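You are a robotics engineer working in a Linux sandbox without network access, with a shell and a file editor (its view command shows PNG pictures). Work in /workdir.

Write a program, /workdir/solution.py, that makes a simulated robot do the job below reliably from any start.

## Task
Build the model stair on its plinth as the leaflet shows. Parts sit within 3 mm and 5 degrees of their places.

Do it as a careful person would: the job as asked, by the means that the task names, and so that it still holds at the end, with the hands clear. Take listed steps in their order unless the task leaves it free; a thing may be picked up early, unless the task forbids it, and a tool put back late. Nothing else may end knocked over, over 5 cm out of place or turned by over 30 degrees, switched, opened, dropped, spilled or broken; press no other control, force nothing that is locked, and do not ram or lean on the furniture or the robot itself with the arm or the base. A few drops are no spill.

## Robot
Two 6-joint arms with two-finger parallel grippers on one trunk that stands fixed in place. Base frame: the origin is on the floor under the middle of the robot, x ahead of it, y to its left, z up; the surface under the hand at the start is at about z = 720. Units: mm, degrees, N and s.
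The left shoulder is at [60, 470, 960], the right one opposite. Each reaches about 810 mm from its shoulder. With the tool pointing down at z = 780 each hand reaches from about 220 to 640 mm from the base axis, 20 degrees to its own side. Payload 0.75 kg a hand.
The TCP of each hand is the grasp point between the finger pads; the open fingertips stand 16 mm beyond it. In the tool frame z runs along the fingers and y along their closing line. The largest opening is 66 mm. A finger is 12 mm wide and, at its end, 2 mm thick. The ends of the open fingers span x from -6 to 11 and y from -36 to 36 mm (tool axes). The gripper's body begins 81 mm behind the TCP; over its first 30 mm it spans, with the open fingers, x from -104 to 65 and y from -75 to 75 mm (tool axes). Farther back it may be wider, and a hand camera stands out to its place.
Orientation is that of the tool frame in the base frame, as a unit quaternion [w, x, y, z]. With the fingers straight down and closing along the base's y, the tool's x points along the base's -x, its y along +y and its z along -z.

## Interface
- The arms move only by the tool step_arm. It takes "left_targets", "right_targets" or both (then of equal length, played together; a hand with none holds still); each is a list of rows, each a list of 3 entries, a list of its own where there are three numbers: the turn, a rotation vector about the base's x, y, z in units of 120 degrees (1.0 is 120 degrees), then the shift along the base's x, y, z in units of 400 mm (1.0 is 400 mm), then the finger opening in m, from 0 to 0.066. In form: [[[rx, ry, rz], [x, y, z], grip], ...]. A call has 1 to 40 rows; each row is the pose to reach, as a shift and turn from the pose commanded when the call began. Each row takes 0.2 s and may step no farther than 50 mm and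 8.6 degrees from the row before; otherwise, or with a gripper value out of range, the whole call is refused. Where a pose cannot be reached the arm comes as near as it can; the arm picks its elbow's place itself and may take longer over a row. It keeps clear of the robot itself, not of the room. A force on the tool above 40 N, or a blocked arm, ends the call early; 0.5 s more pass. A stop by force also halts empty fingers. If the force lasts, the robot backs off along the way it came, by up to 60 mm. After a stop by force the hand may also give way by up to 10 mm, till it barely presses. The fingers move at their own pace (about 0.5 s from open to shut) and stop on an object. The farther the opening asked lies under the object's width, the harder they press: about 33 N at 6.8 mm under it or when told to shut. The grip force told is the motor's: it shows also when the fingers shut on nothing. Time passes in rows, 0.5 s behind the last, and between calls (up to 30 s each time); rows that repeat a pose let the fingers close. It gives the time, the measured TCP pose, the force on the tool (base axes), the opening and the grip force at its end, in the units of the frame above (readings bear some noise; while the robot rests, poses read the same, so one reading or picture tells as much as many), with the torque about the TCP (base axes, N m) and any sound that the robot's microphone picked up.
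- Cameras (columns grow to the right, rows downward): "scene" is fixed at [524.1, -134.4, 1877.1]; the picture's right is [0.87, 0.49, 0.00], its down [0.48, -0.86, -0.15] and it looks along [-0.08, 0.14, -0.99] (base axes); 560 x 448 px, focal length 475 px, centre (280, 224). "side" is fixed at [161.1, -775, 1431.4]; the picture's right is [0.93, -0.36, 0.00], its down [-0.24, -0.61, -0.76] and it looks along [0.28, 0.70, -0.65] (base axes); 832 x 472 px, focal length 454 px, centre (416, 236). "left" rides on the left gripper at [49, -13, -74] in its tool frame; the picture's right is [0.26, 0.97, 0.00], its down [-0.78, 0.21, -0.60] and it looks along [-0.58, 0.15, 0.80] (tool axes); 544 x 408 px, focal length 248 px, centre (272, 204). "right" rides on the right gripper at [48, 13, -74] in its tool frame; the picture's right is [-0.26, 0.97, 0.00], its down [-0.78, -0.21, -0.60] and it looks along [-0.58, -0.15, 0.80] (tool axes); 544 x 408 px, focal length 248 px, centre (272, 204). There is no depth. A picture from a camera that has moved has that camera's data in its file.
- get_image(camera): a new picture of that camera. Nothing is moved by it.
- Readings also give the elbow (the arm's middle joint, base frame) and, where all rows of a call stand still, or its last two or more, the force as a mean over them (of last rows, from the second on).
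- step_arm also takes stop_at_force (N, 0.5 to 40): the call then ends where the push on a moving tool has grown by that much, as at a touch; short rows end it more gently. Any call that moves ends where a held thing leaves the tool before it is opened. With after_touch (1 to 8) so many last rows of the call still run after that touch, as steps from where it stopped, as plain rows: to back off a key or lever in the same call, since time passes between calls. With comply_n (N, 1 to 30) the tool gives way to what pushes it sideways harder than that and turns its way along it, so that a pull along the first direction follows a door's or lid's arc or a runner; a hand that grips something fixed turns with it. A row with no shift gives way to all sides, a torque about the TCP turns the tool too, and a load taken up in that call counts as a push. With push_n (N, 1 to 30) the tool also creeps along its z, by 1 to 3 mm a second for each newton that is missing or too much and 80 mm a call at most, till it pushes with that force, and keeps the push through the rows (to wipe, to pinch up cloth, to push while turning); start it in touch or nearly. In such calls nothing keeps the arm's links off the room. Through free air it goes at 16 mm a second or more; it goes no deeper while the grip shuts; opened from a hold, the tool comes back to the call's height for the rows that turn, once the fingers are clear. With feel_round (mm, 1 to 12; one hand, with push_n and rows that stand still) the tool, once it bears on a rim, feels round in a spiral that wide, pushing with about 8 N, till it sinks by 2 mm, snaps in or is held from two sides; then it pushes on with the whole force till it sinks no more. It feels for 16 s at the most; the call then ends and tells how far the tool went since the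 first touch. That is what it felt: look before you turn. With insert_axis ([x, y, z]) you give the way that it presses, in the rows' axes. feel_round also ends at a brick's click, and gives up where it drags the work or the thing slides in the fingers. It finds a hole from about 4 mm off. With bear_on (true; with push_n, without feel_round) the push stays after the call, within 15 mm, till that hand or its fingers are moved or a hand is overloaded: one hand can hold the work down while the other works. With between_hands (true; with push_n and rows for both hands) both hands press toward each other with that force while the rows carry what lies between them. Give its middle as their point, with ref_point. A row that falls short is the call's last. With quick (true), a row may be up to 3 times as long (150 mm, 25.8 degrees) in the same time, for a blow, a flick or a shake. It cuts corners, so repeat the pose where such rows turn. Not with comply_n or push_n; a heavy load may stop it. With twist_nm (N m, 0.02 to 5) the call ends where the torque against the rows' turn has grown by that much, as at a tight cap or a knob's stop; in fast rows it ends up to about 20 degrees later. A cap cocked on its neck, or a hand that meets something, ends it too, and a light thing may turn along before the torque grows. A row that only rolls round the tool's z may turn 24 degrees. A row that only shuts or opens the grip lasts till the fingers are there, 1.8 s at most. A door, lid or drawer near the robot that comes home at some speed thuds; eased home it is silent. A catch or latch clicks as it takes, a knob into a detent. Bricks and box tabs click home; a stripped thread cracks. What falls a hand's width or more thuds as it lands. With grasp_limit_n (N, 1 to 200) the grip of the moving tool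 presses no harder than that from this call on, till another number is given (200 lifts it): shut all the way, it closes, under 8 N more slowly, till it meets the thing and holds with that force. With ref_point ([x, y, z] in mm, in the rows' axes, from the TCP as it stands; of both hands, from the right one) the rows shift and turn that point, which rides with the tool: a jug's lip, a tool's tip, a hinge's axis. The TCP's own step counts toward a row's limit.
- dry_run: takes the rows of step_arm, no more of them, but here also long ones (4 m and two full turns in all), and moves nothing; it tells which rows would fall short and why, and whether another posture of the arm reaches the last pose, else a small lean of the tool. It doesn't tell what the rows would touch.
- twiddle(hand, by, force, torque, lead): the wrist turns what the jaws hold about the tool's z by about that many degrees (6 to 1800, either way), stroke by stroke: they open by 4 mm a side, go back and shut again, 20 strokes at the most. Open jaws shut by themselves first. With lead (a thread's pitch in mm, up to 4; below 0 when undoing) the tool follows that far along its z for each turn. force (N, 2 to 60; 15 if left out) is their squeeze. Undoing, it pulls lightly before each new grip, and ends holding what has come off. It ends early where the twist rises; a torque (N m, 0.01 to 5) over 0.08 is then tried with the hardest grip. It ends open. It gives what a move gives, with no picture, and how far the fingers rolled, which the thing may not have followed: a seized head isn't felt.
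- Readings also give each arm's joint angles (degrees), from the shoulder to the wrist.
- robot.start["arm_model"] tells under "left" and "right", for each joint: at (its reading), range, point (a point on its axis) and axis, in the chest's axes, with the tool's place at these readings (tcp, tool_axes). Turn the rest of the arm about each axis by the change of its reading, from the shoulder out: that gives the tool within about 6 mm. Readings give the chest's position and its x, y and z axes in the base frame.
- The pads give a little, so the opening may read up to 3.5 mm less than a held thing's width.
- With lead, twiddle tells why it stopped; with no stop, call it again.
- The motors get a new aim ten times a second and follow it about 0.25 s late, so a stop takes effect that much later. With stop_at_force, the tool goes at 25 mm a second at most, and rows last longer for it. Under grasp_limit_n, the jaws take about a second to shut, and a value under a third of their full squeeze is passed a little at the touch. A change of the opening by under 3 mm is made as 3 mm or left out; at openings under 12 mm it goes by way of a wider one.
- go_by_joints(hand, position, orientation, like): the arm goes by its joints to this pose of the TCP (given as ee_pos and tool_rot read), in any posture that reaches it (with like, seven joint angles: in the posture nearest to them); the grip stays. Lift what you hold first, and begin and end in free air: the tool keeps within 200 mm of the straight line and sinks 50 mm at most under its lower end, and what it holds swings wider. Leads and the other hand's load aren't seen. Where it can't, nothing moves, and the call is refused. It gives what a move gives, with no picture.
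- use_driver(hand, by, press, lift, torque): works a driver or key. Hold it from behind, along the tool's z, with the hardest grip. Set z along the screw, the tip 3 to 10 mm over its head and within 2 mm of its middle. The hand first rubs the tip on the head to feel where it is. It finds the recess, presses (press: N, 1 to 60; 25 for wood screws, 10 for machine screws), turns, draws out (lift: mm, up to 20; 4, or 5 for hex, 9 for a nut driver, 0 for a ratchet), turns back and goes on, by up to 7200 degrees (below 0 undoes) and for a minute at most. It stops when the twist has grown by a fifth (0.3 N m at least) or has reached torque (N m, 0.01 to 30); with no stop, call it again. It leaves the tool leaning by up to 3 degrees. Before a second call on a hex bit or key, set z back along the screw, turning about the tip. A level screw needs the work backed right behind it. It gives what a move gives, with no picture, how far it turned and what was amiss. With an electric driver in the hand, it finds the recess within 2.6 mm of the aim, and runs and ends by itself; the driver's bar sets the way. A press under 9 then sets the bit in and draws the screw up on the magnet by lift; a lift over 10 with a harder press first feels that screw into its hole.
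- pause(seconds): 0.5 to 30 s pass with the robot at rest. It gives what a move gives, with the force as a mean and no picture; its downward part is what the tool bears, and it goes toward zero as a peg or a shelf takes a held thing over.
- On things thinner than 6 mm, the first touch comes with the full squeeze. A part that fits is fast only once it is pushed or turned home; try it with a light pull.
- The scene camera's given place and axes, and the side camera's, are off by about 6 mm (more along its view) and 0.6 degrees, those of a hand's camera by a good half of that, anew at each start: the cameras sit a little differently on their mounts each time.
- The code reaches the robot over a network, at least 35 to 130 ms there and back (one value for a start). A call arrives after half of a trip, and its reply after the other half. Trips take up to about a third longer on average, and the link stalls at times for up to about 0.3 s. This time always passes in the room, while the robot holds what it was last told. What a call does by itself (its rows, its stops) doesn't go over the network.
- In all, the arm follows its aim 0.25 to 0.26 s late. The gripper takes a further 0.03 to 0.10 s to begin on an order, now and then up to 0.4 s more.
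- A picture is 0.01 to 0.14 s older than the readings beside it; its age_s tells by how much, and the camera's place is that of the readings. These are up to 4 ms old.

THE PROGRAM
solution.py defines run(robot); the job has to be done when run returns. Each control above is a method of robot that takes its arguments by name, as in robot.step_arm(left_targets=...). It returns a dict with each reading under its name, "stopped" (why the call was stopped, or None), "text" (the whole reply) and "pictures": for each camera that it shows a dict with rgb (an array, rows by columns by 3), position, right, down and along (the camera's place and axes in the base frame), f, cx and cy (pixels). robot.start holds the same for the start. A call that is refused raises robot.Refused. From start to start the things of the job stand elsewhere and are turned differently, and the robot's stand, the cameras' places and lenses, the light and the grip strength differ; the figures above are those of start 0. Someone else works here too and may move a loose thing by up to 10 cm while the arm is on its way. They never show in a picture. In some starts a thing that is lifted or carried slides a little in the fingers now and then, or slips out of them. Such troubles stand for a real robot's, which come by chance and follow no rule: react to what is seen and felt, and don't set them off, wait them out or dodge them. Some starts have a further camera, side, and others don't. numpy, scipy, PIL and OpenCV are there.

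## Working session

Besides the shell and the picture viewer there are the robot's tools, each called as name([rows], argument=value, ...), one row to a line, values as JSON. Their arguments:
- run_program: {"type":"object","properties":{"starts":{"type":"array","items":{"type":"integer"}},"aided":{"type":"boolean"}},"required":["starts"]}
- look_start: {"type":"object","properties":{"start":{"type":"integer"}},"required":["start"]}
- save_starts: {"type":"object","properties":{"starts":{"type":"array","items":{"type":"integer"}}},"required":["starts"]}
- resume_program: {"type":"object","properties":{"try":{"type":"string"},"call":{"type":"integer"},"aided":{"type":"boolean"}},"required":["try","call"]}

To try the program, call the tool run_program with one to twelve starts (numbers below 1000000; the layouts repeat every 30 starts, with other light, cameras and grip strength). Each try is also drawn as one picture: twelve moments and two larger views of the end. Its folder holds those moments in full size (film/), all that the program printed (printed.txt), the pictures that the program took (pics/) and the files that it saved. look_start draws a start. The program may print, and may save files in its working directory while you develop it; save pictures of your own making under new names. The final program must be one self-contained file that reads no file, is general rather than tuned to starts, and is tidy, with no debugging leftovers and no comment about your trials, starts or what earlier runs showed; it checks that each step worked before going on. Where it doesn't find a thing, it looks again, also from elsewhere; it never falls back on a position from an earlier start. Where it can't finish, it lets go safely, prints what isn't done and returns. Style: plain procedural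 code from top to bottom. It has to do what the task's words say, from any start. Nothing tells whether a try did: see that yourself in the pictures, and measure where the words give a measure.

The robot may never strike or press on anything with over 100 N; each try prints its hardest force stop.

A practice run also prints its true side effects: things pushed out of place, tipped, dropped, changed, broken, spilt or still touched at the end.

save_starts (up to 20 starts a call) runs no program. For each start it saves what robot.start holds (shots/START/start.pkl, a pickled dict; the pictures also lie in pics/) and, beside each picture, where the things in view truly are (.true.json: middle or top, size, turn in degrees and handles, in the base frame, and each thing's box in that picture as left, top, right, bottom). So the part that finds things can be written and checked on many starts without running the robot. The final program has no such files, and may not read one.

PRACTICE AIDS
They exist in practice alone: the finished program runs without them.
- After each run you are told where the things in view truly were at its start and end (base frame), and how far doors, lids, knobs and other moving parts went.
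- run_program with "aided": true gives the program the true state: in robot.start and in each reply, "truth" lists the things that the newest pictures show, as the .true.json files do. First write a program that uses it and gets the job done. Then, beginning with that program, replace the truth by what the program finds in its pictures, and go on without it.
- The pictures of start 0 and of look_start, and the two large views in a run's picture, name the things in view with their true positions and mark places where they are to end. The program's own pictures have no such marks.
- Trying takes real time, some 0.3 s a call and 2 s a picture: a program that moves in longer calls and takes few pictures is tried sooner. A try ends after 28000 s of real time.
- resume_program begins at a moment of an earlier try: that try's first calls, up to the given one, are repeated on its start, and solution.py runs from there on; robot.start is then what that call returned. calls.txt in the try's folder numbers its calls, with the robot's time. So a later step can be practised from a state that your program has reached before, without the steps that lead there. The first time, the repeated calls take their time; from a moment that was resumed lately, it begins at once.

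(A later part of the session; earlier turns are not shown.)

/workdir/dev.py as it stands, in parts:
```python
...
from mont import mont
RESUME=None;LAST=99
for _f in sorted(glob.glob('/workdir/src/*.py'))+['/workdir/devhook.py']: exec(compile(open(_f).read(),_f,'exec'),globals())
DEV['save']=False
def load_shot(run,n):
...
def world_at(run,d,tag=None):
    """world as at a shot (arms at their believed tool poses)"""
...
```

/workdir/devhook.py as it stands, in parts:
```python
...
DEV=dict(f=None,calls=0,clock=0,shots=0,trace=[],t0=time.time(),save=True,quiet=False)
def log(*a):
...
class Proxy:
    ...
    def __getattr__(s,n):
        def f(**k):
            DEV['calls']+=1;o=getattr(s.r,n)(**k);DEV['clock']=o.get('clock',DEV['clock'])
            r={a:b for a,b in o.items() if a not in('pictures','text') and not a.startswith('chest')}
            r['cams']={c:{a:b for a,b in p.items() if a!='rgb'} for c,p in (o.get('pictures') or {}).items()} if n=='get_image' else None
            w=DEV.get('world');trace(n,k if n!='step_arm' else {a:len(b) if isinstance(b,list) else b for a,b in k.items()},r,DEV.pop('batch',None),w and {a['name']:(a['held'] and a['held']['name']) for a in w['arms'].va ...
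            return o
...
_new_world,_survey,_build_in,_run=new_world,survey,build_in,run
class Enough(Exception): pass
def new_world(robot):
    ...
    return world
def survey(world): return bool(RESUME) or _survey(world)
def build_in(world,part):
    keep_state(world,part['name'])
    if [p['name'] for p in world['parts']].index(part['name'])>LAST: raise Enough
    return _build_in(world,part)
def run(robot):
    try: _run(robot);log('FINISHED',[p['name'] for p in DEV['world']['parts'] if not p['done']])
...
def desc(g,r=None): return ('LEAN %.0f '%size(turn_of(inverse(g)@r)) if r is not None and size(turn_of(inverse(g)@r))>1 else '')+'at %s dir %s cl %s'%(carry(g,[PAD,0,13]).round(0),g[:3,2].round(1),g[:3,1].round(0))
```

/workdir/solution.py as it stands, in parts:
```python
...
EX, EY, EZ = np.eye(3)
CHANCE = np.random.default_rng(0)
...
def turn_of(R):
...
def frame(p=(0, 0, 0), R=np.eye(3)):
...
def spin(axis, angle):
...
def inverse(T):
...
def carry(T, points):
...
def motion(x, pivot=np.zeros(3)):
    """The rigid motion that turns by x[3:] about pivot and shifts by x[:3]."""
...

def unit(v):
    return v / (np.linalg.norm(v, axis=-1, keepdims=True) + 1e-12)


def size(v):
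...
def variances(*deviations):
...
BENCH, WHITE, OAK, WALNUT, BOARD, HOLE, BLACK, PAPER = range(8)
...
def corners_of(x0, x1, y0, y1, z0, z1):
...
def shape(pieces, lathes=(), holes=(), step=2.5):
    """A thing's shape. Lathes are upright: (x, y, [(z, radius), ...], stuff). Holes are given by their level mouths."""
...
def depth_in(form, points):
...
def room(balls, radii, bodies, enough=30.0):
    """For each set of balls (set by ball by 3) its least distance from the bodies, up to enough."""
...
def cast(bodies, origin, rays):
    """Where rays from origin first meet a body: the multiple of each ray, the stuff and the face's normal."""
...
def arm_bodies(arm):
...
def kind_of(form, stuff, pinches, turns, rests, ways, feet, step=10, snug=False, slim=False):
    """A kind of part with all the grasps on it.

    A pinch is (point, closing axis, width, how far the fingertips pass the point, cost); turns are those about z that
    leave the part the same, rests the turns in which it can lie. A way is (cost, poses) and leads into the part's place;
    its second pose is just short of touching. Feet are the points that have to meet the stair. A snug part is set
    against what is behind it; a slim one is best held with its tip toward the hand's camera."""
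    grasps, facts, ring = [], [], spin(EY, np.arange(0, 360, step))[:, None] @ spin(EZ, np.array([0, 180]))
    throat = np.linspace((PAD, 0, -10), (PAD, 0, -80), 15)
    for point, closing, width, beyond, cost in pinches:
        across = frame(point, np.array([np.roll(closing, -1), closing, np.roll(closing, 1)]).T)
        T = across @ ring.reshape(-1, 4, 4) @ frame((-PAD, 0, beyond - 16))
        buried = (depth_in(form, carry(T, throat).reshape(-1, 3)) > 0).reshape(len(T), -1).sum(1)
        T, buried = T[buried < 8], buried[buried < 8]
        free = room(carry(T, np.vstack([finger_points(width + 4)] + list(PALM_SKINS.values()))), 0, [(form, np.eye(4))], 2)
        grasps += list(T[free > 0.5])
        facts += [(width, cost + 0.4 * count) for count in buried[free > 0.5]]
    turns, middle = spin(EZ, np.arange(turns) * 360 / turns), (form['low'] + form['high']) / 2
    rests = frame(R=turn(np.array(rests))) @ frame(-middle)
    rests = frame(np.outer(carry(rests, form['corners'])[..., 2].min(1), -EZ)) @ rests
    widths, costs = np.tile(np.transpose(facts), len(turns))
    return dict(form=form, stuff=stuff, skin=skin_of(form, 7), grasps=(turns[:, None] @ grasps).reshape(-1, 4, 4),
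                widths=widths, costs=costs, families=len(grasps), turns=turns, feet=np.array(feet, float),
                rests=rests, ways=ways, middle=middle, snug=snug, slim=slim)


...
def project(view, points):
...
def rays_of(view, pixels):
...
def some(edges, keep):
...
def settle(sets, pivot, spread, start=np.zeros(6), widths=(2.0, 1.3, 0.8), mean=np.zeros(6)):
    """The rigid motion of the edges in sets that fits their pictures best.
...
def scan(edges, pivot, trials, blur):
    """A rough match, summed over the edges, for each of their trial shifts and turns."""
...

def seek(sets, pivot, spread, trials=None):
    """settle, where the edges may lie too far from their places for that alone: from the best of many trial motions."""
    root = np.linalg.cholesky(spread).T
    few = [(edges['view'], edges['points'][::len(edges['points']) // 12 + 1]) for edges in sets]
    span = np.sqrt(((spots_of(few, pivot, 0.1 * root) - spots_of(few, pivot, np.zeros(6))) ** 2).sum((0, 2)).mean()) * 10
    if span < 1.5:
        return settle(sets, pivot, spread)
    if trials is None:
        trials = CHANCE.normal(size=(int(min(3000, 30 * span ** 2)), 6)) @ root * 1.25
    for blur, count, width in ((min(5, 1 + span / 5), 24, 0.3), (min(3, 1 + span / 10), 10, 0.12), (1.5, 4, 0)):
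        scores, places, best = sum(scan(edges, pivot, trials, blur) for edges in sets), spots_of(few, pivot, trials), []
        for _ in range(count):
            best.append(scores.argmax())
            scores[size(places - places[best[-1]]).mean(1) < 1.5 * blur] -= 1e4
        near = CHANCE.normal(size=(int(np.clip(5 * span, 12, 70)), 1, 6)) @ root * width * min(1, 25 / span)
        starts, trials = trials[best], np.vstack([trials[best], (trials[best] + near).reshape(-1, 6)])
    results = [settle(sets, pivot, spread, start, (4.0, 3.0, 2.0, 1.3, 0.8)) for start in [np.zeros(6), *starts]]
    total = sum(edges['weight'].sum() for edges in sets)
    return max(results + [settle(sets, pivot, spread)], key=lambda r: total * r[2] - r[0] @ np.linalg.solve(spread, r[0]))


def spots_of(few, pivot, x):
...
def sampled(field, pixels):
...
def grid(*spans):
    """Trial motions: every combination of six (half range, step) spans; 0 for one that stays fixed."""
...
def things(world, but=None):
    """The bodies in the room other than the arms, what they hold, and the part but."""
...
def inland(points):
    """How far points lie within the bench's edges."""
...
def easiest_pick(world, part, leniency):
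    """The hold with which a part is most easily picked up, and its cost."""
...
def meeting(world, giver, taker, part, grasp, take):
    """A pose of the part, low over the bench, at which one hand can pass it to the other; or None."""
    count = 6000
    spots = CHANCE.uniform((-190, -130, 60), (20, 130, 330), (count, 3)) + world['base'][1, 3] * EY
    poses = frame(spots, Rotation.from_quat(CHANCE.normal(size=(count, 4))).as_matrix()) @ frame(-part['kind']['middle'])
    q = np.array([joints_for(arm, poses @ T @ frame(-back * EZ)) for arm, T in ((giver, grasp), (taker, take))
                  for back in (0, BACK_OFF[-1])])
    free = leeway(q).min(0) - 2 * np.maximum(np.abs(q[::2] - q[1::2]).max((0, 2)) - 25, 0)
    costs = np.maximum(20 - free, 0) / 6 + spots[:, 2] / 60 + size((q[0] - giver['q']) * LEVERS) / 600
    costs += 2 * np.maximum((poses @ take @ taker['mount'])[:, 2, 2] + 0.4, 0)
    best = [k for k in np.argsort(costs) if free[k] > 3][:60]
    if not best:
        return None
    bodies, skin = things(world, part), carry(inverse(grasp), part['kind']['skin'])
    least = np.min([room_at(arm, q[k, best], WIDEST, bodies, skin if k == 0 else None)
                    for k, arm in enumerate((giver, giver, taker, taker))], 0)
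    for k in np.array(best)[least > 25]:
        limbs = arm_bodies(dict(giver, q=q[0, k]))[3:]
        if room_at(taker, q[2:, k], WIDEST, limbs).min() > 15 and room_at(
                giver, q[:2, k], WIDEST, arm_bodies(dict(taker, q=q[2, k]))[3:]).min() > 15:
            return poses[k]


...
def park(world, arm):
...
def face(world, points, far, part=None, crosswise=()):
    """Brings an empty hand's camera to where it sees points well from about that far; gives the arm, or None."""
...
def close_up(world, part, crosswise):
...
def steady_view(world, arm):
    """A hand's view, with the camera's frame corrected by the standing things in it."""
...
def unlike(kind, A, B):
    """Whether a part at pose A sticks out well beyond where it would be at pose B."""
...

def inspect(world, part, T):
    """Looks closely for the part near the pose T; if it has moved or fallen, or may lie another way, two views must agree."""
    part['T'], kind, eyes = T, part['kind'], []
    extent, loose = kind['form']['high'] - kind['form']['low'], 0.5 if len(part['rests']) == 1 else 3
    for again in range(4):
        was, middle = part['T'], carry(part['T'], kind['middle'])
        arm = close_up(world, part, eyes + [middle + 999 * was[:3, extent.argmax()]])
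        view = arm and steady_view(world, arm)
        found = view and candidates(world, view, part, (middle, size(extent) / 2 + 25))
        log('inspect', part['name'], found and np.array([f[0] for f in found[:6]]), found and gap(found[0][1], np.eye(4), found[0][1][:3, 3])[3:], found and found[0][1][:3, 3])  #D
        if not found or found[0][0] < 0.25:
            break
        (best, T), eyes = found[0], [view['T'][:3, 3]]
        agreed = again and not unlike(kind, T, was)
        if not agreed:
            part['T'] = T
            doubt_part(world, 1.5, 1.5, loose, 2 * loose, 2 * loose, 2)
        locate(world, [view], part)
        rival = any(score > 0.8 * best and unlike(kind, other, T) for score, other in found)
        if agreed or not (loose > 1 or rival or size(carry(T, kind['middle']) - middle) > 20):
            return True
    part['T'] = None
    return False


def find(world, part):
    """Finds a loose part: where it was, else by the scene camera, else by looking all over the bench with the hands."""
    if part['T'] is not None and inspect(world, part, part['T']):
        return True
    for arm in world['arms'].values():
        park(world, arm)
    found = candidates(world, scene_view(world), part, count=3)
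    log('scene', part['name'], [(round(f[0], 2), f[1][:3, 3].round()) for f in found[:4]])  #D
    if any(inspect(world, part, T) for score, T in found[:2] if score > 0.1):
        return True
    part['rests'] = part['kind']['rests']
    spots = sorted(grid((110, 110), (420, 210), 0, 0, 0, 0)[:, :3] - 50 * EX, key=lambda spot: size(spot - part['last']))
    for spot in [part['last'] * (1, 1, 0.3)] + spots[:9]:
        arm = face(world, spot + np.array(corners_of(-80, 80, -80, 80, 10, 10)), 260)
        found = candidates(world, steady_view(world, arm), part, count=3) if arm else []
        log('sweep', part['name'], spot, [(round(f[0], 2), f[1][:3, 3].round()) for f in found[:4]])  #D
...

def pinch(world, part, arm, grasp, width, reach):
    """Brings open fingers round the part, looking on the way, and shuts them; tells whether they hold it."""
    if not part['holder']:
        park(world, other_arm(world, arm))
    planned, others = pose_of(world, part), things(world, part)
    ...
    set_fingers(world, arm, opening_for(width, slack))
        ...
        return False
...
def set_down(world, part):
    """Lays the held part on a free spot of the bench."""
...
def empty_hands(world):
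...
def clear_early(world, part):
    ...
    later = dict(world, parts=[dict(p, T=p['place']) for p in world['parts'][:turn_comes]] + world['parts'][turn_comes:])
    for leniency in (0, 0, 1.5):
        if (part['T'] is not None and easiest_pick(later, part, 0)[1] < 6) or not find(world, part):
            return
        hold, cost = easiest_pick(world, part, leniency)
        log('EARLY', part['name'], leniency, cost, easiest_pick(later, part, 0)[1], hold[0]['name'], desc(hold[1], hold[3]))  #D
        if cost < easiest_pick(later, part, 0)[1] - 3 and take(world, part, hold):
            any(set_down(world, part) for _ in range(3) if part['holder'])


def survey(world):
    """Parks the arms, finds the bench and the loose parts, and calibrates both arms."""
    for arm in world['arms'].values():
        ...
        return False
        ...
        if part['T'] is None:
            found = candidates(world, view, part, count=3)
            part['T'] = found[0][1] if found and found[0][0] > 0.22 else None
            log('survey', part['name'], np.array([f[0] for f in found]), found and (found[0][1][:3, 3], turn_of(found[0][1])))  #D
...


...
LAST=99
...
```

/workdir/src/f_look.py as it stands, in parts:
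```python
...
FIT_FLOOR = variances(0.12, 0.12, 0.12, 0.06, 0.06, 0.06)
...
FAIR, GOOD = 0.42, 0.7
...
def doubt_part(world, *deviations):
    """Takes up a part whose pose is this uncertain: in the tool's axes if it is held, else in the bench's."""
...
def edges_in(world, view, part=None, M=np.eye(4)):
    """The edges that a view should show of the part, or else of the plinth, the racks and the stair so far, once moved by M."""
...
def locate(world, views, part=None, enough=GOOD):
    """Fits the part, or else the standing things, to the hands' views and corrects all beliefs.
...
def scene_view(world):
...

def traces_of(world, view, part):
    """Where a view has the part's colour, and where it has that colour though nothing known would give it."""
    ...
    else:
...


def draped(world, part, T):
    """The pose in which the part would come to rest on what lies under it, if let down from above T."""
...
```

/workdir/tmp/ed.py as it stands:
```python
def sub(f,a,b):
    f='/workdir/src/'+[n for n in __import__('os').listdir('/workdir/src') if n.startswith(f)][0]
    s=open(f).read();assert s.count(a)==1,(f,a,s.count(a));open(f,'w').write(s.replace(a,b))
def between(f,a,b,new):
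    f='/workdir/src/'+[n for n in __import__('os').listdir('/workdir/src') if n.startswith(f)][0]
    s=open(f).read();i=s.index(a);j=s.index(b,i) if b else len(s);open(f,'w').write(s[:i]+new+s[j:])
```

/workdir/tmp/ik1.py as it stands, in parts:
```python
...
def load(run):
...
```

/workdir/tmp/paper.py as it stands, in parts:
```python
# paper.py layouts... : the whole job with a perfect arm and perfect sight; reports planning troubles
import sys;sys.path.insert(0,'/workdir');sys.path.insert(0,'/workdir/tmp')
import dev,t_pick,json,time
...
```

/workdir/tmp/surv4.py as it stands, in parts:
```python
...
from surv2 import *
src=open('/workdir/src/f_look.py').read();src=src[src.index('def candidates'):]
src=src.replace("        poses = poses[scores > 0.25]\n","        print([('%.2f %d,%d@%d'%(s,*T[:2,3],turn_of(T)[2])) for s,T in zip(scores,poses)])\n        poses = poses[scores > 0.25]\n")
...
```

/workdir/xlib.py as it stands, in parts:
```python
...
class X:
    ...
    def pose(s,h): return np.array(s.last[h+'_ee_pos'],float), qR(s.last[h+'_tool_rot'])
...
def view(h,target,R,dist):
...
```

```bash
cd /workdir; mkdir -p old/v7 && cp src/* old/v7/; python3 - <<'E'
import sys;sys.path.insert(0,'/workdir/tmp')
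from ed import *
between('f','def traces_of',None,'''# ---------------------------------------------------------------- recognising a loose part

def traced(world, view, part, near=None):
    """The view with maps of the part's colour, of that colour where nothing known would give it, and of the known depth.

    Its blob is points behind that unexplained colour; near is (point, distance) and confines them."""
    width, height = view['extent']
    pixels = np.stack(np.meshgrid(np.arange(0.5, width, 2), np.arange(0.5, height, 2)), -1)
    rays, eye = rays_of(view, pixels.reshape(-1, 2)), view['T'][:3, 3]
    arms = [body for arm in world['arms'].values() for body in arm_bodies(arm)[:2 if arm is view.get('arm') else 5]]
    reach, stuff, _ = cast(things(world, part) + arms, eye, rays)
    ground = eye + rays * reach[:, None]
    stuff[(inland(ground) < 2) | (ground[:, 0] > 340)] = BLACK
    stuff, reach = (cv2.resize(a.reshape(pixels.shape[:2]).astype(np.float32), (width, height), interpolation=cv2.INTER_NEAREST)
                    for a in (stuff, reach))
    rgb = cv2.GaussianBlur(view['rgb'].astype(np.float32), (0, 0), 0.7)
    if (stuff == BENCH).mean() > 0.05:
        rgb *= np.array([127, 126, 123]) / np.median(rgb[stuff == BENCH], axis=0)
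    bright, yellow = rgb.mean(2), (rgb[..., 1] - rgb[..., 2]) / (rgb.mean(2) + 10)
    if part['kind']['stuff'] == OAK:
        like = np.clip((yellow - 0.2) / 0.12, 0, 1)
    else:
        like = np.clip((bright - 140) / 35, 0, 1) * (np.abs(yellow) < 0.1)
    new = like * (1 - cv2.dilate(np.isin(stuff, (part['kind']['stuff'], BLACK, PAPER)).astype(np.uint8), np.ones((5, 5))))
    weights = new[::2, ::2].ravel() ** 2 * (1 if near is None else size((ground - near[0])[:, :2]) < near[1])
    blob = CHANCE.choice(ground, 6000, p=weights / weights.sum()) if weights.sum() > 2 else None
    return dict(view, colour=0.3 * like + 0.7 * new, new=new, reach=reach, blob=blob)


def coloured(view, points):
    """For each set of points how far the view has the part's colour there; hidden points count for little."""
    pixels, depth = project(view, points)
    return np.where(depth > sampled(view['reach'], pixels) + 3, 0.2, sampled(view['colour'], pixels)).mean(1)


def distinct_best(scores, places, apart, count):
    """The indices of the highest scores among sets of points that lie that far from each other."""
    scores, best = scores.copy(), []
    for _ in range(count):
        best.append(scores.argmax())
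        scores[size(places - places[best[-1]]).mean(1) < apart] -= 1e4
    return best


def draped(world, part, T):
    """The pose in which the part would come to rest on what lies under it, if let down from above T."""
    kind = part['kind']
    middle, reach = carry(T, kind['middle']), size(kind['extent']) / 2 + 4
    plan_view = np.stack(np.meshgrid(*[np.arange(-reach, reach, 2)] * 2, indexing='ij'), -1)
    rays = np.c_[plan_view.reshape(-1, 2), np.full(plan_view.size // 2, -1e5)]
    heights = 1e5 * (1 - cast(things(world, part), middle * (1, 1, 0) + 1e5 * EZ, rays)[0]).reshape(plan_view.shape[:2])
    tilts = grid(0, 0, 0, (45, 3), (45, 3), 0)
    poses = motion(tilts, middle) @ T
    points = carry(poses, kind['skin'])
    cells = np.clip(np.round((points - middle + reach)[..., :2] / 2).astype(int), 0, len(heights) - 1)
    lifts, best = (np.maximum(heights, 0)[cells[..., 0], cells[..., 1]] - points[..., 2]).max(1), len(tilts) // 2
    for _ in range(15):
        best = np.where(size(tilts - tilts[best]) < 7, lifts + 0.04 * size(tilts), np.inf).argmin()
    return frame(lifts[best] * EZ) @ poses[best]


def resting_guesses(world, view, part, count):
    """Poses in which the part, lying in one of its usual ways, would explain the blob of a view."""
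    kind, eye, found = part['kind'], view['T'][:3, 3], []
    square = np.clip(1.5 * carry(spin(EZ, np.arange(0, 360, 15)), EX), -1, 1)
    for rest in part['rests']:
        points, corners = carry(rest, kind['inner']), carry(rest, kind['form']['corners'])
        around = (corners.max(0) + corners.min(0) + square * (np.ptp(corners, axis=0) + 12)) / 2
        poses = frame(view['blob']) @ spin(EZ, CHANCE.uniform(0, 360, 6000)) @ frame(-CHANCE.choice(points, 6000) * (1, 1, 0))
        for step in (4, 2, 0):
            places = carry(poses, points)
            scores = coloured(view, places) - sampled(view['new'], project(view, carry(poses, around))[0]).mean(1) / 2
            best = distinct_best(scores, places[:, :12], 0.13 * size(kind['extent']), 20 if step else count)
            scores, poses = scores[best], poses[best]
            if step:
                jitter = motion(CHANCE.normal(size=(60, 6)) * step * (1, 1, 0, 0, 0, 1))
                poses = np.vstack([poses, (poses[:, None] @ jitter).reshape(-1, 4, 4)])
        poses = poses[scores > 0.18]
        for T in np.vstack([poses, poses[:count // 3 + 1] @ spin(EZ, 180)]) @ rest:
            seen_at = carry(T, kind['middle'])
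            along = (carry(draped(world, part, T), kind['middle'])[2] - eye[2]) / (seen_at[2] - eye[2])
            found.append(draped(world, part, frame((seen_at - eye) * (along - 1)) @ T))
    return found


def covered(view, form, poses):
    """For each pose the share of the view's blob that the box round a shape would hide."""
    eye = view['T'][:3, 3]
    origins, rays = carry(inverse(poses), eye)[:, None], (view['blob'][:50] - eye) @ poses[:, :3, :3] + 1e-9
    a, b = (form['low'] - 1 - origins) / rays, (form['high'] + 1 - origins) / rays
    return (np.minimum(a, b).max(2) < np.maximum(a, b).min(2)).mean(1)


def leaning_guesses(views, kind):
    """Poses, however the part be turned, in which it would explain the blobs of several views."""
    seeds, arms = np.vstack([view['blob'] for view in views]), size(np.cross(kind['inner'] - kind['middle'], np.eye(3)[:, None]))
    toward = unit(np.vstack([view['T'][:3, 3] - view['blob'] for view in views]))
    seeds = seeds + toward * CHANCE.uniform(0, 1, (len(seeds), 1)) ** 2 * size(kind['extent'])
    poses = frame(seeds, any_turns(len(seeds))) @ frame(-CHANCE.choice(kind['inner'], len(seeds)))
    for step in (0.07, 0.05, 0.035, 0.025, 0.015, 0.01, 0):
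        places = carry(poses, kind['inner'])
        scores = sum(coloured(view, places) + covered(view, kind['form'], poses) - (places[..., 2] < 0).mean(1) for view in views)
        poses = poses[distinct_best(scores, places[:, :12], 0.1 * size(kind['extent']), 30 if step else 6)]
        if step:
            jitter = CHANCE.normal(size=(70, 6)) * step * size(kind['extent']) * np.r_[1, 1, 1, np.degrees(1 / arms.mean(1))]
            poses = np.vstack([poses, (poses[:, None] @ motion(jitter / 2, kind['middle'])).reshape(-1, 4, 4)])
    return list(poses) + list(poses[0] @ motion(180 * np.eye(6)[3:], kind['middle']))


def fit_ends(world, views, part, T):
    """Slides the handrail along its length until its two ends, which differ, fit views best; gives the pose and their match."""
    pivot = T[:3, 3]
    for trials in (np.outer(np.arange(-30, 30), np.r_[T[:3, 1], 0, 0, 0]), np.zeros((1, 6))):
        part['T'], ends = T, []
        for edges in [edges_in(world, view, part) for view in views]:
            along = carry(inverse(T), edges['points'])[:, 1] - part['kind']['middle'][1]
            ends += [some(edges, edges['sure'] & (side * along > 105)) for side in (1, -1)]
        ends = [end for end in ends if len(end['points']) > 5]
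        if not ends:
            return T, 0
        start = trials[sum(scan(end, pivot, trials, 1.2) for end in ends).argmax()]
        x, _, match = settle(ends, pivot, variances(1, 1, 0.7, 0.3, 0.3, 0.3), start, mean=start)
        T = motion(x, pivot) @ T
    return T, match * min(0.5 + len(ends) / 4, 1)


def judged(world, views, part, T):
    """Fits the part to views from the pose T; gives a score and the fitted pose."""
    kind, ends, total, share = part['kind'], 0.75, 0, 0
    tilt = min(0.5 + 0.3 * np.degrees(np.arccos(min(1, (part['rests'][:, 2, :3] @ T[2, :3]).max()))), 8)
    for spread in (variances(5, 5, 1 + tilt / 2, tilt, tilt, max(12 if size(kind['extent']) < 70 else 3, tilt)),
                   variances(1.5, 1.5, 1, tilt, tilt, max(2, tilt))):
        part['T'], pivot = T, carry(T, kind['middle'])
        sets = [edges for edges in (edges_in(world, view, part) for view in views) if len(edges['points']) > 5]
        if not sets:
            return 0, T
        x = seek(sets, pivot, spread)[0]
        T = motion(x, pivot) @ T
    for edges in sets:
        y, _, match = settle([edges], pivot, variances(0.7, 0.7, 0.7, 0.2, 0.2, 0.2), x, (1.3, 0.8), x)
        if edges['rim'].any() and 'arm' in edges['view']:
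            match *= 0.6 + 0.6 * settle([some(edges, edges['rim'])], pivot, FIT_FLOOR, y, (0.8,), y)[2]
        total, share = total + match * len(edges['points']) ** 0.5, share + len(edges['points']) ** 0.5
    if part['name'] == 'handrail':
        T, ends = fit_ends(world, views, part, T)
    colour = np.mean([coloured(view, carry(T[None], kind['inner'])) for view in views])
    adrift = abs(room(carry(T[None], kind['skin']), 0, things(world, part))[0]) > 5
    return total / share * (0.25 + ends) * colour ** (1 / len(views)) / (1 + adrift), T


def candidates(world, views, part, guesses=(), count=5):
    """Poses in which the part may lie in one or two traced views, the best first, each with its score."""
    kept, marked, guesses = part['T'], [view for view in views if view['blob'] is not None], list(guesses)
    if marked and marked[-1] is views[-1]:
        guesses += resting_guesses(world, views[-1], part, count if len(part['rests']) < 3 else 2)
    results = [judged(world, views, part, T) for T in guesses]
    if len(marked) > 1 and max([0] + [score for score, _ in results]) < GOOD:
        results += [judged(world, views, part, T) for T in leaning_guesses(marked, part['kind'])]
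    part['T'] = kept
    return sorted(results, key=lambda entry: -entry[0])
''')
sub('a','''def unit(v):''','''def any_turns(count):
    return Rotation.from_quat(CHANCE.normal(size=(count, 4))).as_matrix()


def unit(v):''')
sub('e',"Rotation.from_quat(CHANCE.normal(size=(count, 4))).as_matrix()","any_turns(count)")
sub('c',"""    widths, costs = np.tile(np.transpose(facts), len(turns))
""","""    widths, costs = np.tile(np.transpose(facts), len(turns))
    extent = form['high'] - form['low']
    inner = form['low'] + np.outer(np.arange(900), (0.8192, 0.671, 0.5497)) % 1 * extent
""")
sub('c',"rests=rests, ways=ways, middle=middle, snug=snug,","rests=rests, ways=ways, middle=middle, extent=extent, inner=inner[depth_in(form, inner) > 0.5][:60],\n                snug=snug,")
sub('d',"""        scores, places, best = sum(scan(edges, pivot, trials, blur) for edges in sets), spots_of(few, pivot, trials), []
        for _ in range(count):
            best.append(scores.argmax())
            scores[size(places - places[best[-1]]).mean(1) < 1.5 * blur] -= 1e4
""","""        best = distinct_best(sum(scan(edges, pivot, trials, blur) for edges in sets), spots_of(few, pivot, trials), 1.5 * blur, count)
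""")
s=open('/workdir/src/f_look.py').read();i=s.index('def distinct_best');j=s.index('def draped');blk=s[i:j]
sub('f',blk,'');sub('d','def seek(',blk+'def seek(')
between('g','def inspect','def pinch','''def inspect(world, part, T):
    """Looks closely for the part near the pose T; if it has moved or fallen, or may lie another way, from more than one side."""
    kind, found, views, loose = part['kind'], [(0, T)], [], 0.5 if len(part['rests']) == 1 else 2
    for again in range(4):
        part['T'] = found[0][1]
        middle, length = carry(part['T'], kind['middle']), part['T'][:3, kind['extent'].argmax()]
        arm = close_up(world, part, [view['T'][:3, 3] for view in views] + [middle + 999 * length])
        if not arm:
            break
        views = views[-1:] + [traced(world, steady_view(world, arm), part, (middle, size(kind['extent']) / 2 + 25))]
        found = candidates(world, views, part, [T for _, T in found[:4]])
        keep_view(world, views, part, found)  #D
        best, part['T'] = found[0]
        rival = any(score > 0.8 * best and unlike(kind, other, part['T']) for score, other in found)
        moved = size(carry(part['T'], kind['middle']) - middle) > 20
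        if best > 0.4 and (again > 1 or not rival) if again else best > 0.25 and not (loose > 1 or rival or moved):
            doubt_part(world, 1.5, 1.5, loose, loose, loose, 2)
            locate(world, views[-1:], part)
            return True
        if best < 0.1 + 0.07 * again:
            break
    part['T'] = None
    return False


def follow_up(world, view, part, near):
    """Looks closely at the two spots where a view from afar makes the part likeliest."""
    found = candidates(world, [traced(world, view, part, near)], part, count=3)
    keep_view(world, [view], part, found)  #D
    if not found:
        return False
    best = distinct_best(np.array([score for score, _ in found]), carry(np.array([T for _, T in found]), [part['kind']['middle']]), 40, 2)
    return any(inspect(world, part, found[k][1]) for k in best if found[k][0] > 0.1)


def find(world, part):
    """Finds a loose part: where it was, else by the scene camera, else by looking all over the bench with the hands."""
    if part['T'] is not None and inspect(world, part, part['T']):
        return True
    for arm in world['arms'].values():
        park(world, arm)
    log('scene', part['name'])  #D
    if follow_up(world, scene_view(world), part, None):
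        return True
    part['rests'] = part['kind']['rests']
    spots = sorted(grid((110, 110), (420, 210), 0, 0, 0, 0)[:, :3] - 50 * EX, key=lambda spot: size(spot - part['last']))
    for spot in [part['last'] * (1, 1, 0.3)] + spots[:9]:
        log('sweep', part['name'], spot)  #D
        arm = face(world, spot + np.array(corners_of(-80, 80, -80, 80, 10, 10)), 260)
        if arm and follow_up(world, steady_view(world, arm), part, (spot, 200)):
            return True
    return False


''')
sub('g',"found = candidates(world, view, part, count=3)\n            part['T']","found = candidates(world, [traced(world, view, part)], part, count=3)\n            part['T']")
between('g',"    for leniency in (0, 0, 1.5):\n        if (part['T'] is not None","def survey","""    for leniency in (0, 0, 1.5):
        if part['T'] is not None and easiest_pick(later, part, 0)[1] < max(6, easiest_pick(world, part, 1.5)[1] + 3):
            return
        if find(world, part):
            hold, cost = easiest_pick(world, part, leniency)
            log('EARLY', part['name'], leniency, cost, easiest_pick(later, part, 0)[1], hold[0]['name'], desc(hold[1], hold[3]))  #D
            if cost < easiest_pick(later, part, 0)[1] - 3 and take(world, part, hold):
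                any(set_down(world, part) for _ in range(3) if part['holder'])


""")
E
cat >> devhook.py <<'E'
def keep_view(world,views,part,found):
    if DEV['quiet']: return
    DEV['views']=DEV.get('views',0)+1;n=DEV['views'];k=part['kind']
    log('inspect' if 'colour' in views[0] else 'afar','V%d'%n,part['name'],np.array([f[0] for f in found[:6]]),found and turn_of(found[0][1]).round(0),found and carry(found[0][1],k['middle']).round(0),'TRUE',DEV.get('truth') and [carry(world['base'],t['centre']).round(0) for t in DEV['truth'] if part['name'].split()[0] in t['name'] or part['name'].split()[-1] in t['name']])
    if DEV['save']:
        os.makedirs('vw',exist_ok=True);v=views[-1]
        pickle.dump(dict(png=cv2.imencode('.png',v['rgb'])[1],f=v['f'],centre=v['centre'],T=v['T'],who=v['arm']['name'] if 'arm' in v else 'scene',name=part['name'],poses=DEV['poses'](),found=found,pair=len(views),truth=DEV.get('truth'),nrests=len(part['rests'])),open('vw/%d.pkl'%n,'wb'))
_send,_take=send,take
def take(world,part,hold):
    ok=_take(world,part,hold)
    if ok and part['name'] not in DEV.setdefault('dropped',set()) and any(part['name'].startswith(d) for d in DROP):
        DEV['dropped'].add(part['name']);DEV['fuse']=np.random.default_rng().uniform(0.05,1.05)
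    return ok
def send(world,arm,aims):
    if DEV.get('fuse') and arm['held'] and len(aims)>9:
        n=max(1,int(min(DEV.pop('fuse'),1)*len(aims)));_send(world,arm,aims[:n]);log('INJECT',n,len(aims))
        for g in (0.066,0): world['robot'].step_arm(**{arm['name']+'_targets':[[[0,0,0],[0,0,0],g]]*3})
        return _send(world,arm,aims[n:] or aims[-1:])
    return _send(world,arm,aims)
E
python3 - <<'E'
s=open('/workdir/devhook.py').read()
s=s.replace("DEV['clock']=o.get('clock',DEV['clock'])","DEV['clock']=o.get('clock',DEV['clock'])\n            if n=='get_image': DEV['truth']=o.get('truth')")
s=s.replace("    return _build_in(world,part)\n","    if not _build_in(world,part) and DROP and part['name'][-6:]!='string':\n        log('GIVEN UP',part['name']);empty_hands(world);world['parts'].remove(part)\n        return True\n    return part['done']\n")
s=s.replace("if [p['name'] for p in world['parts']].index(part['name'])>LAST","if NAMES.index(part['name'])>LAST").replace("class Enough","NAMES=['plain string','bored string']+['%s %d'%(n,k) for n in('riser','tread') for k in(1,2,3,4)]+['short post','tall post']+['spindle %d'%k for k in(1,2,3,4)]+['handrail','lower cap','upper cap']\nclass Enough")
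open('/workdir/devhook.py','w').write(s)
s=open('/workdir/build.py').read()
s=s.replace("+'\\nLAST=%s","+'\\nDROP=%r'%[d for d in __import__('os').environ.get('DROP','').split(',') if d]+'\\nLAST=%s")
open('/workdir/build.py','w').write(s)
s=open('/workdir/dev.py').read().replace("RESUME=None;LAST=99","RESUME=None;LAST=99;DROP=[]");open('/workdir/dev.py','w').write(s)
E
grep -n "DROP" build.py; python3 build.py; tail -3 solution.py; python3 - <<'E'
import json;print(json.load(open('/workdir/shots/3/pics/000_scene.true.json'))['things'][0])
E
grep -h "inspect" runs/037_start17/log.txt | cut -c1-150
```

```text
7:    text+='\n\n'+open('/workdir/devhook.py').read()+'\nDROP=%r'%[d for d in __import__('os').environ.get('DROP','').split(',') if d]+'\nLAST=%s\nRESUME=%r\n'%(sys.argv[1] if sys.argv[1:] else 99,glob.glob('/workdir/runs/%s*/st/%s.pkl'%tuple(sys.argv[2:4]))[0] if sys.argv[2:] else None)
2040 lines
DROP=[]
LAST=99
RESUME=None
{'name': 'plain string', 'centre': [615.0, -310.0, 790.0], 'size': [176.0, 14.0, 129.0], 'yaw': -90.0, 'tilt': 0, 'foot_top_z': [726.0, 855.0], 'box': [267, 306, 288, 382]}
[272 569|527] inspect tread 1 [0.65 0.65 0.64 0.21 0.21 0.21] [-0.82  0.05 -1.31] [-163.65  390.14   11.45]
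[371 747|641] inspect tread 2 [0.65 0.65 0.65 0.23 0.22 0.07] [-0.72  0.09  5.43] [-152.79  309.22   11.56]
[432 875|721] inspect tread 3 [0.68 0.67 0.67 0.22 0.21 0.21] [-0.94  0.03  4.83] [-160.11  214.35   11.54]
[486 983|791] inspect tread 4 [0.57 0.57 0.57 0.56 0.19 0.19] [ 0.41 -0.01  0.  ] [-163.1   141.35   11.78]
[796 1566|1171] inspect handrail [0.64 0.64 0.5  0.34 0.32 0.26] [-0.01 -0.59  2.92] [-144.54  -62.58    0.37]
[844 1654|1226] inspect lower cap [0.61 0.61 0.6  0.53 0.44 0.39] [   0.07   -0.07 -127.14] [ -47.39 -195.98   -0.32]
[896 1765|1292] inspect upper cap [0.43 0.43 0.42 0.42 0.41 0.4 ] [ -0.03   0.11 150.44] [ 138.23 -162.62   -0.54]
```

```bash
cd /workdir; grep -E -B1 "inspect" runs/037_start15/log.txt | cut -c1-120 | head -30; cat > tmp/t_c.py <<'E'
import sys;sys.path.insert(0,'/workdir')
from dev import *
run,k=sys.argv[1],int(sys.argv[2]);c=np.array(sys.argv[3:6],float);views=[];found=[]
for n in map(int,sys.argv[6:]):
    d=load_shot(run,n);w=world_at(run,d);p=w['parts'][k];p['rests']=p['kind']['rests']
    v=dict(d['view'],arm=w['arms'][d['who']]);v['T']=inverse(d['M'])@v['T']
    t=time.time();views=views[-1:]+[traced(w,v,p,(c,size(p['kind']['extent'])/2+25))]
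    found=candidates(w,views,p,[T for _,T in found[:4]])
    print(n,'%.1fs'%(time.time()-t),len(found));[print('   %.2f'%s,carry(T,p['kind']['middle']).round(1),turn_of(T).round()) for s,T in found[:4]]
if len(views)>1:
    t=time.time()
    for T in leaning_guesses(views,p['kind']):
        s,U=judged(w,views,p,T);print('lean',carry(T,p['kind']['middle']).round(),turn_of(T).round(),'%.2f'%s,carry(U,p['kind']['middle']).round(),turn_of(U).round())
    print(time.time()-t)
E
```

```text
[50 152|143]    #24 right None n 556 q 0.68 x [-0.24  0.88 -0.04  0.02  0.05  0.  ] sd [0.34 0.25 0.25 0.08 0.11 0.09]
[50 152|154] inspect plain string [0.27 0.2  0.19 0.16 0.16 0.13] [28.31 44.24  8.62] [-214.64 -129.49    8.33]
--
[52 168|161]    #26 right None n 48 q 0.56 x [0.15 0.08 0.03 0.   0.01 0.08] sd [0.32 0.33 0.59 0.15 0.17 0.13]
[52 168|162] inspect plain string [] [] []
--
[56 184|176]    #27 right None n 312 q 0.62 x [-0.23 -0.16  0.06 -0.05  0.02  0.03] sd [0.21 0.18 0.47 0.14 0.14 0.07]
[56 184|186] inspect plain string [0.05 0.05 0.04 0.04 0.04 0.04] [ 28.11 111.3  111.28] [-276.6  -195.84   88.49]
--
[58 196|191]    #28 right None n 167 q 0.76 x [ 0.26  0.17  0.01  0.07 -0.1  -0.05] sd [0.42 0.72 0.44 0.12 0.16 0.12]
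[58 196|201] inspect plain string [0.27 0.24 0.14 0.12 0.11 0.08] [-142.52   -0.93    0.19] [-227.9  -262.13   72.26]
--
[60 211|207]    #30 right None n 45 q 0.7 x [-0.06 -0.   -0.01  0.    0.    0.  ] sd [0.76 0.62 0.52 0.12 0.18 0.13]
[60 211|209] inspect plain string [] [] []
--
[67 240|234]    #33 left None n 219 q 0.85 x [-0.39 -0.47 -0.1  -0.03  0.09 -0.05] sd [0.33 0.56 0.45 0.15 0.22 0.11]
[67 240|237] inspect plain string [] [] []
--
[90 342|337]    #42 right None n 441 q 0.69 x [ 0.05  0.8  -0.19 -0.   -0.01  0.12] sd [0.35 0.21 0.3  0.08 0.12 0.08]
[90 342|350] inspect plain string [0.17 0.15 0.13 0.13 0.12 0.11] [14.87 71.38 -7.78] [-219.1  -142.65    4.77]
--
[92 354|355]    #43 right None n 187 q 0.73 x [ 0.44  0.18 -0.03  0.04 -0.06  0.  ] sd [0.39 0.39 0.32 0.12 0.14 0.12]
[92 354|365] inspect plain string [0.41 0.33 0.26 0.22 0.07 0.07] [ -5.07 168.57   1.74] [-223.12 -304.16   97.56]
--
[94 366|369]    #45 right None n 70 q 0.61 x [ 0.06 -0.3   0.13 -0.04 -0.01  0.02] sd [0.35 0.35 0.5  0.13 0.15 0.13]
[94 366|371] inspect plain string [] [] []
--
[103 402|400]    #49 right None n 337 q 0.74 x [ 0.43  0.07  0.03  0.02 -0.03 -0.01] sd [0.41 0.4  0.32 0.1  0.12 0.1 ]
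[103 402|410] inspect plain string [0.07 0.05 0.04 0.04 0.04 0.03] [19.05 32.22  0.23] [-203.26  -79.53   12.85]
--
```

```bash
cd /workdir; OMP_NUM_THREADS=1 python3 tmp/t_c.py 037_start15 0 -204 -120 64 24 42; python3 sh.py 037_start15 -r -c 2 24 42
```

```text
24 6.7s 12
   0.53 [-204.1 -119.    64.9] [ -0.  -1. -17.]
   0.18 [-175.5 -164.    99.4] [61. 66. 73.]
   0.13 [-178.6 -153.7   88.6] [  2. 126. 127.]
   0.09 [-182.7 -147.7   64.2] [0. 0. 3.]
42 22.7s 25
   0.67 [-204.2 -119.3   65. ] [ -0.  -0. -16.]
   0.67 [-204.2 -119.3   65. ] [ -0.  -1. -16.]
   0.66 [-204.2 -119.3   65. ] [ -0.  -1. -16.]
   0.19 [-176.8 -155.2   41.8] [-117.  -29.  -49.]
lean [-223. -173.   93.] [ 91. -16.  25.] 0.05 [-221. -180.   95.] [ 94. -17.  16.]
lean [-221. -139.   80.] [-26. 130.  93.] 0.15 [-208. -135.   88.] [-15. 128.  70.]
lean [-169. -140.   32.] [ 10. 120. -38.] 0.10 [-169. -143.   28.] [ 10. 113. -33.]
lean [-227. -129.   97.] [-25. 110. 113.] 0.09 [-224. -121.   98.] [-15. 120.  87.]
lean [-177. -162.   51.] [-107.  -35.  -50.] 0.18 [-178. -165.   47.] [-116.  -32.  -51.]
lean [-170. -159.   34.] [-121.  -30.  -54.] 0.09 [-172. -162.   38.] [-102.  -33.  -54.]
lean [-223. -173.   93.] [-86. -25. -15.] 0.08 [-225. -173.   92.] [-85. -23. -18.]
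lean [-223. -173.   93.] [-32. 112. 118.] 0.10 [-219. -173.   94.] [-22. 107. 121.]
lean [-223. -173.   93.] [  19.  113. -108.] 0.07 [-225. -175.   91.] [  23.  115. -109.]
7.247258424758911
```

View /workdir/tmp/a.png

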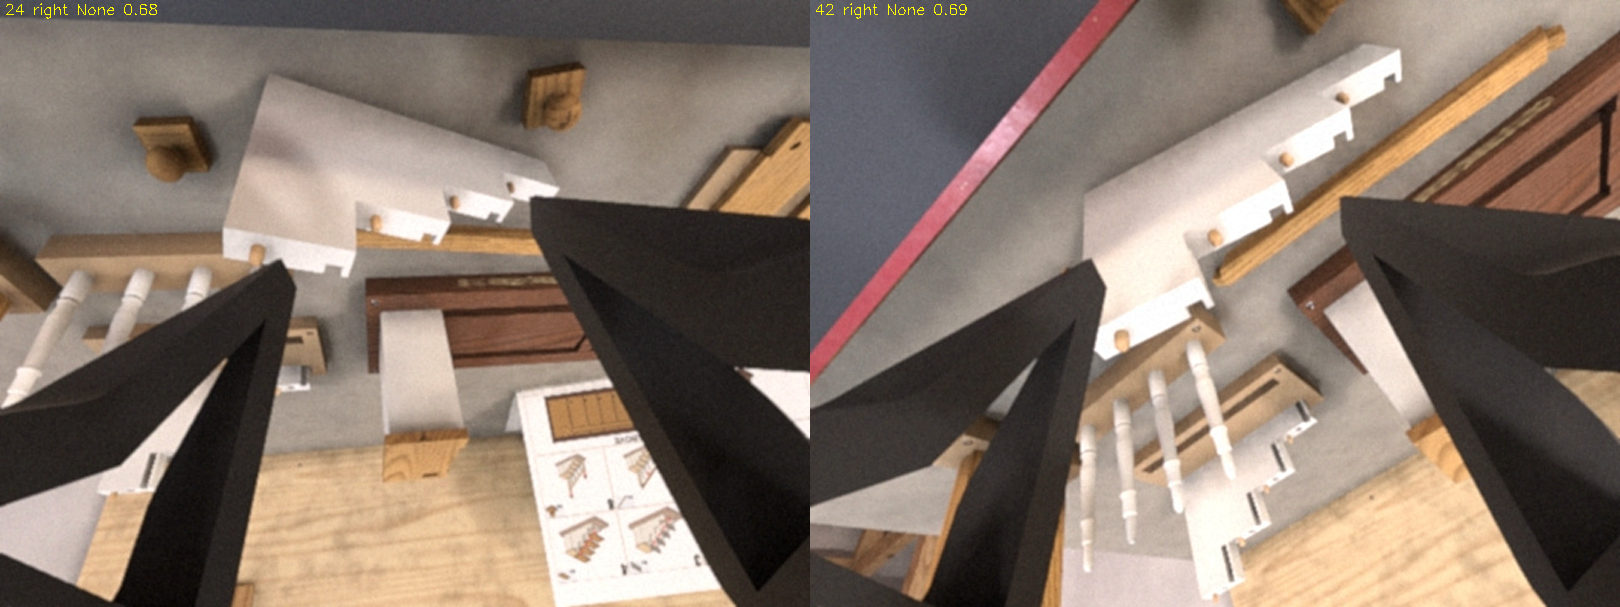

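```bash
cd /workdir; python3 - <<'E'
import sys;sys.path.insert(0,'/workdir/tmp')
from ed import *
sub('f',"(1 if near is None else size((ground - near[0])[:, :2]) < near[1])","(1 if near is None else size(np.cross(unit(rays), near[0] - eye)) < near[1])")
sub('f',"near is (point, distance) and confines them.","near is (point, distance) and confines the rays to them.")
E
OMP_NUM_THREADS=1 python3 tmp/t_c.py 037_start15 0 -204 -120 64 24 42; grep -B1 -E "inspect (upper|lower|hand|tread 4)" runs/037_start17/log.txt | cut -c1-60
```

```text
24 6.8s 12
   0.53 [-204.1 -119.    64.8] [ -0.  -1. -17.]
   0.15 [-152.3 -110.9   17.7] [  9.  87. -17.]
   0.13 [-174.8 -170.2   35.3] [-118.  -61.  -49.]
   0.12 [-182.9 -188.6   86.9] [90.  9.  9.]
42 22.3s 25
   0.67 [-204.2 -119.3   65. ] [ -0.  -0. -16.]
   0.67 [-204.2 -119.3   65. ] [ -0.  -1. -16.]
   0.66 [-204.2 -119.3   65. ] [ -0.  -1. -16.]
   0.17 [-225.2 -188.9  104.8] [74.  2. 31.]
lean [-231. -136.   93.] [-36. 144.  77.] 0.07 [-234. -138.   99.] [-43. 123.  77.]
lean [-207. -124.   77.] [  5. -13.  -6.] 0.66 [-204. -119.   65.] [ -0.  -1. -16.]
lean [-215. -106.   89.] [  5. -17.  -7.] 0.17 [-214. -122.   78.] [ -3.  -3. -18.]
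lean [-234. -122.  106.] [-46. 112. 100.] 0.07 [-230. -120.  113.] [-35. 127.  82.]
lean [-172. -140.   35.] [  9. 117. -33.] 0.09 [-174. -144.   34.] [ 10. 116. -36.]
lean [-181. -158.   56.] [-102.  -32.  -52.] 0.23 [-185. -161.   50.] [-106.  -32.  -55.]
lean [-231. -136.   93.] [  17.   73. -136.] 0.04 [-232. -134.   87.] [  62.   67. -137.]
lean [-231. -136.   93.] [ 55. -13.  25.] 0.06 [-223. -125.   90.] [50. -9. 19.]
lean [-231. -136.   93.] [-121.  -30.  -15.] 0.08 [-233. -135.   91.] [-118.  -17.  -41.]
7.7359983921051025
[486 983|787]    #329 left None n 620 q 0.72 x [-0.17  0.11 
[486 983|791] inspect tread 4 [0.57 0.57 0.57 0.56 0.19 0.19
--
[796 1566|1165]    #531 right None n 913 q 0.58 x [ 0.51  0.
[796 1566|1171] inspect handrail [0.64 0.64 0.5  0.34 0.32 0
--
[844 1654|1224]    #565 right None n 858 q 0.67 x [ 0.14  0.
[844 1654|1226] inspect lower cap [0.61 0.61 0.6  0.53 0.44 
--
[896 1765|1290]    #599 right None n 175 q 0.47 x [-0.02  0.
[896 1765|1292] inspect upper cap [0.43 0.43 0.42 0.42 0.41 
```

```bash
cd /workdir; export OMP_NUM_THREADS=1; python3 tmp/t_c.py 037_start17 18 138 -162 15 599;  python3 tmp/t_c.py 037_start17 16 -144 -62 8 531; python3 tmp/t_c.py 037_start17 9 -163 141 12 329; DROP="riser 2,riser 4,tread,short,tall,spindle,hand,lower,upper" python3 build.py
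```

```text
599 3.2s 14
   0.45 [ 138.  -162.9   16.4] [  0.   0. 151.]
   0.45 [ 138.1 -162.7   16.3] [ -0.   0. 150.]
   0.43 [ 138.4 -162.1   15.9] [ -0.   0. 150.]
   0.42 [ 138.1 -162.6   16.2] [ -0.  -0. -30.]
531 9.5s 18
   0.63 [-143.8  -68.2    8.8] [-0. -0.  3.]
   0.63 [-143.8  -68.1    8.8] [-0. -0.  3.]
   0.33 [-143.5  -71.4    4.8] [ 126.    3. -126.]
   0.31 [-141.6  -69.4    6.1] [-2. 91.  2.]
329 4.4s 14
   0.55 [-163.3  141.4   12. ] [ 0. -0.  0.]
   0.55 [-163.3  141.3   12. ] [ 0. -0.  0.]
   0.42 [-163.3  141.4   12. ] [   0. -180.   -0.]
   0.42 [-163.3  141.3   12. ] [ -0. 180.   0.]
2040 lines
```

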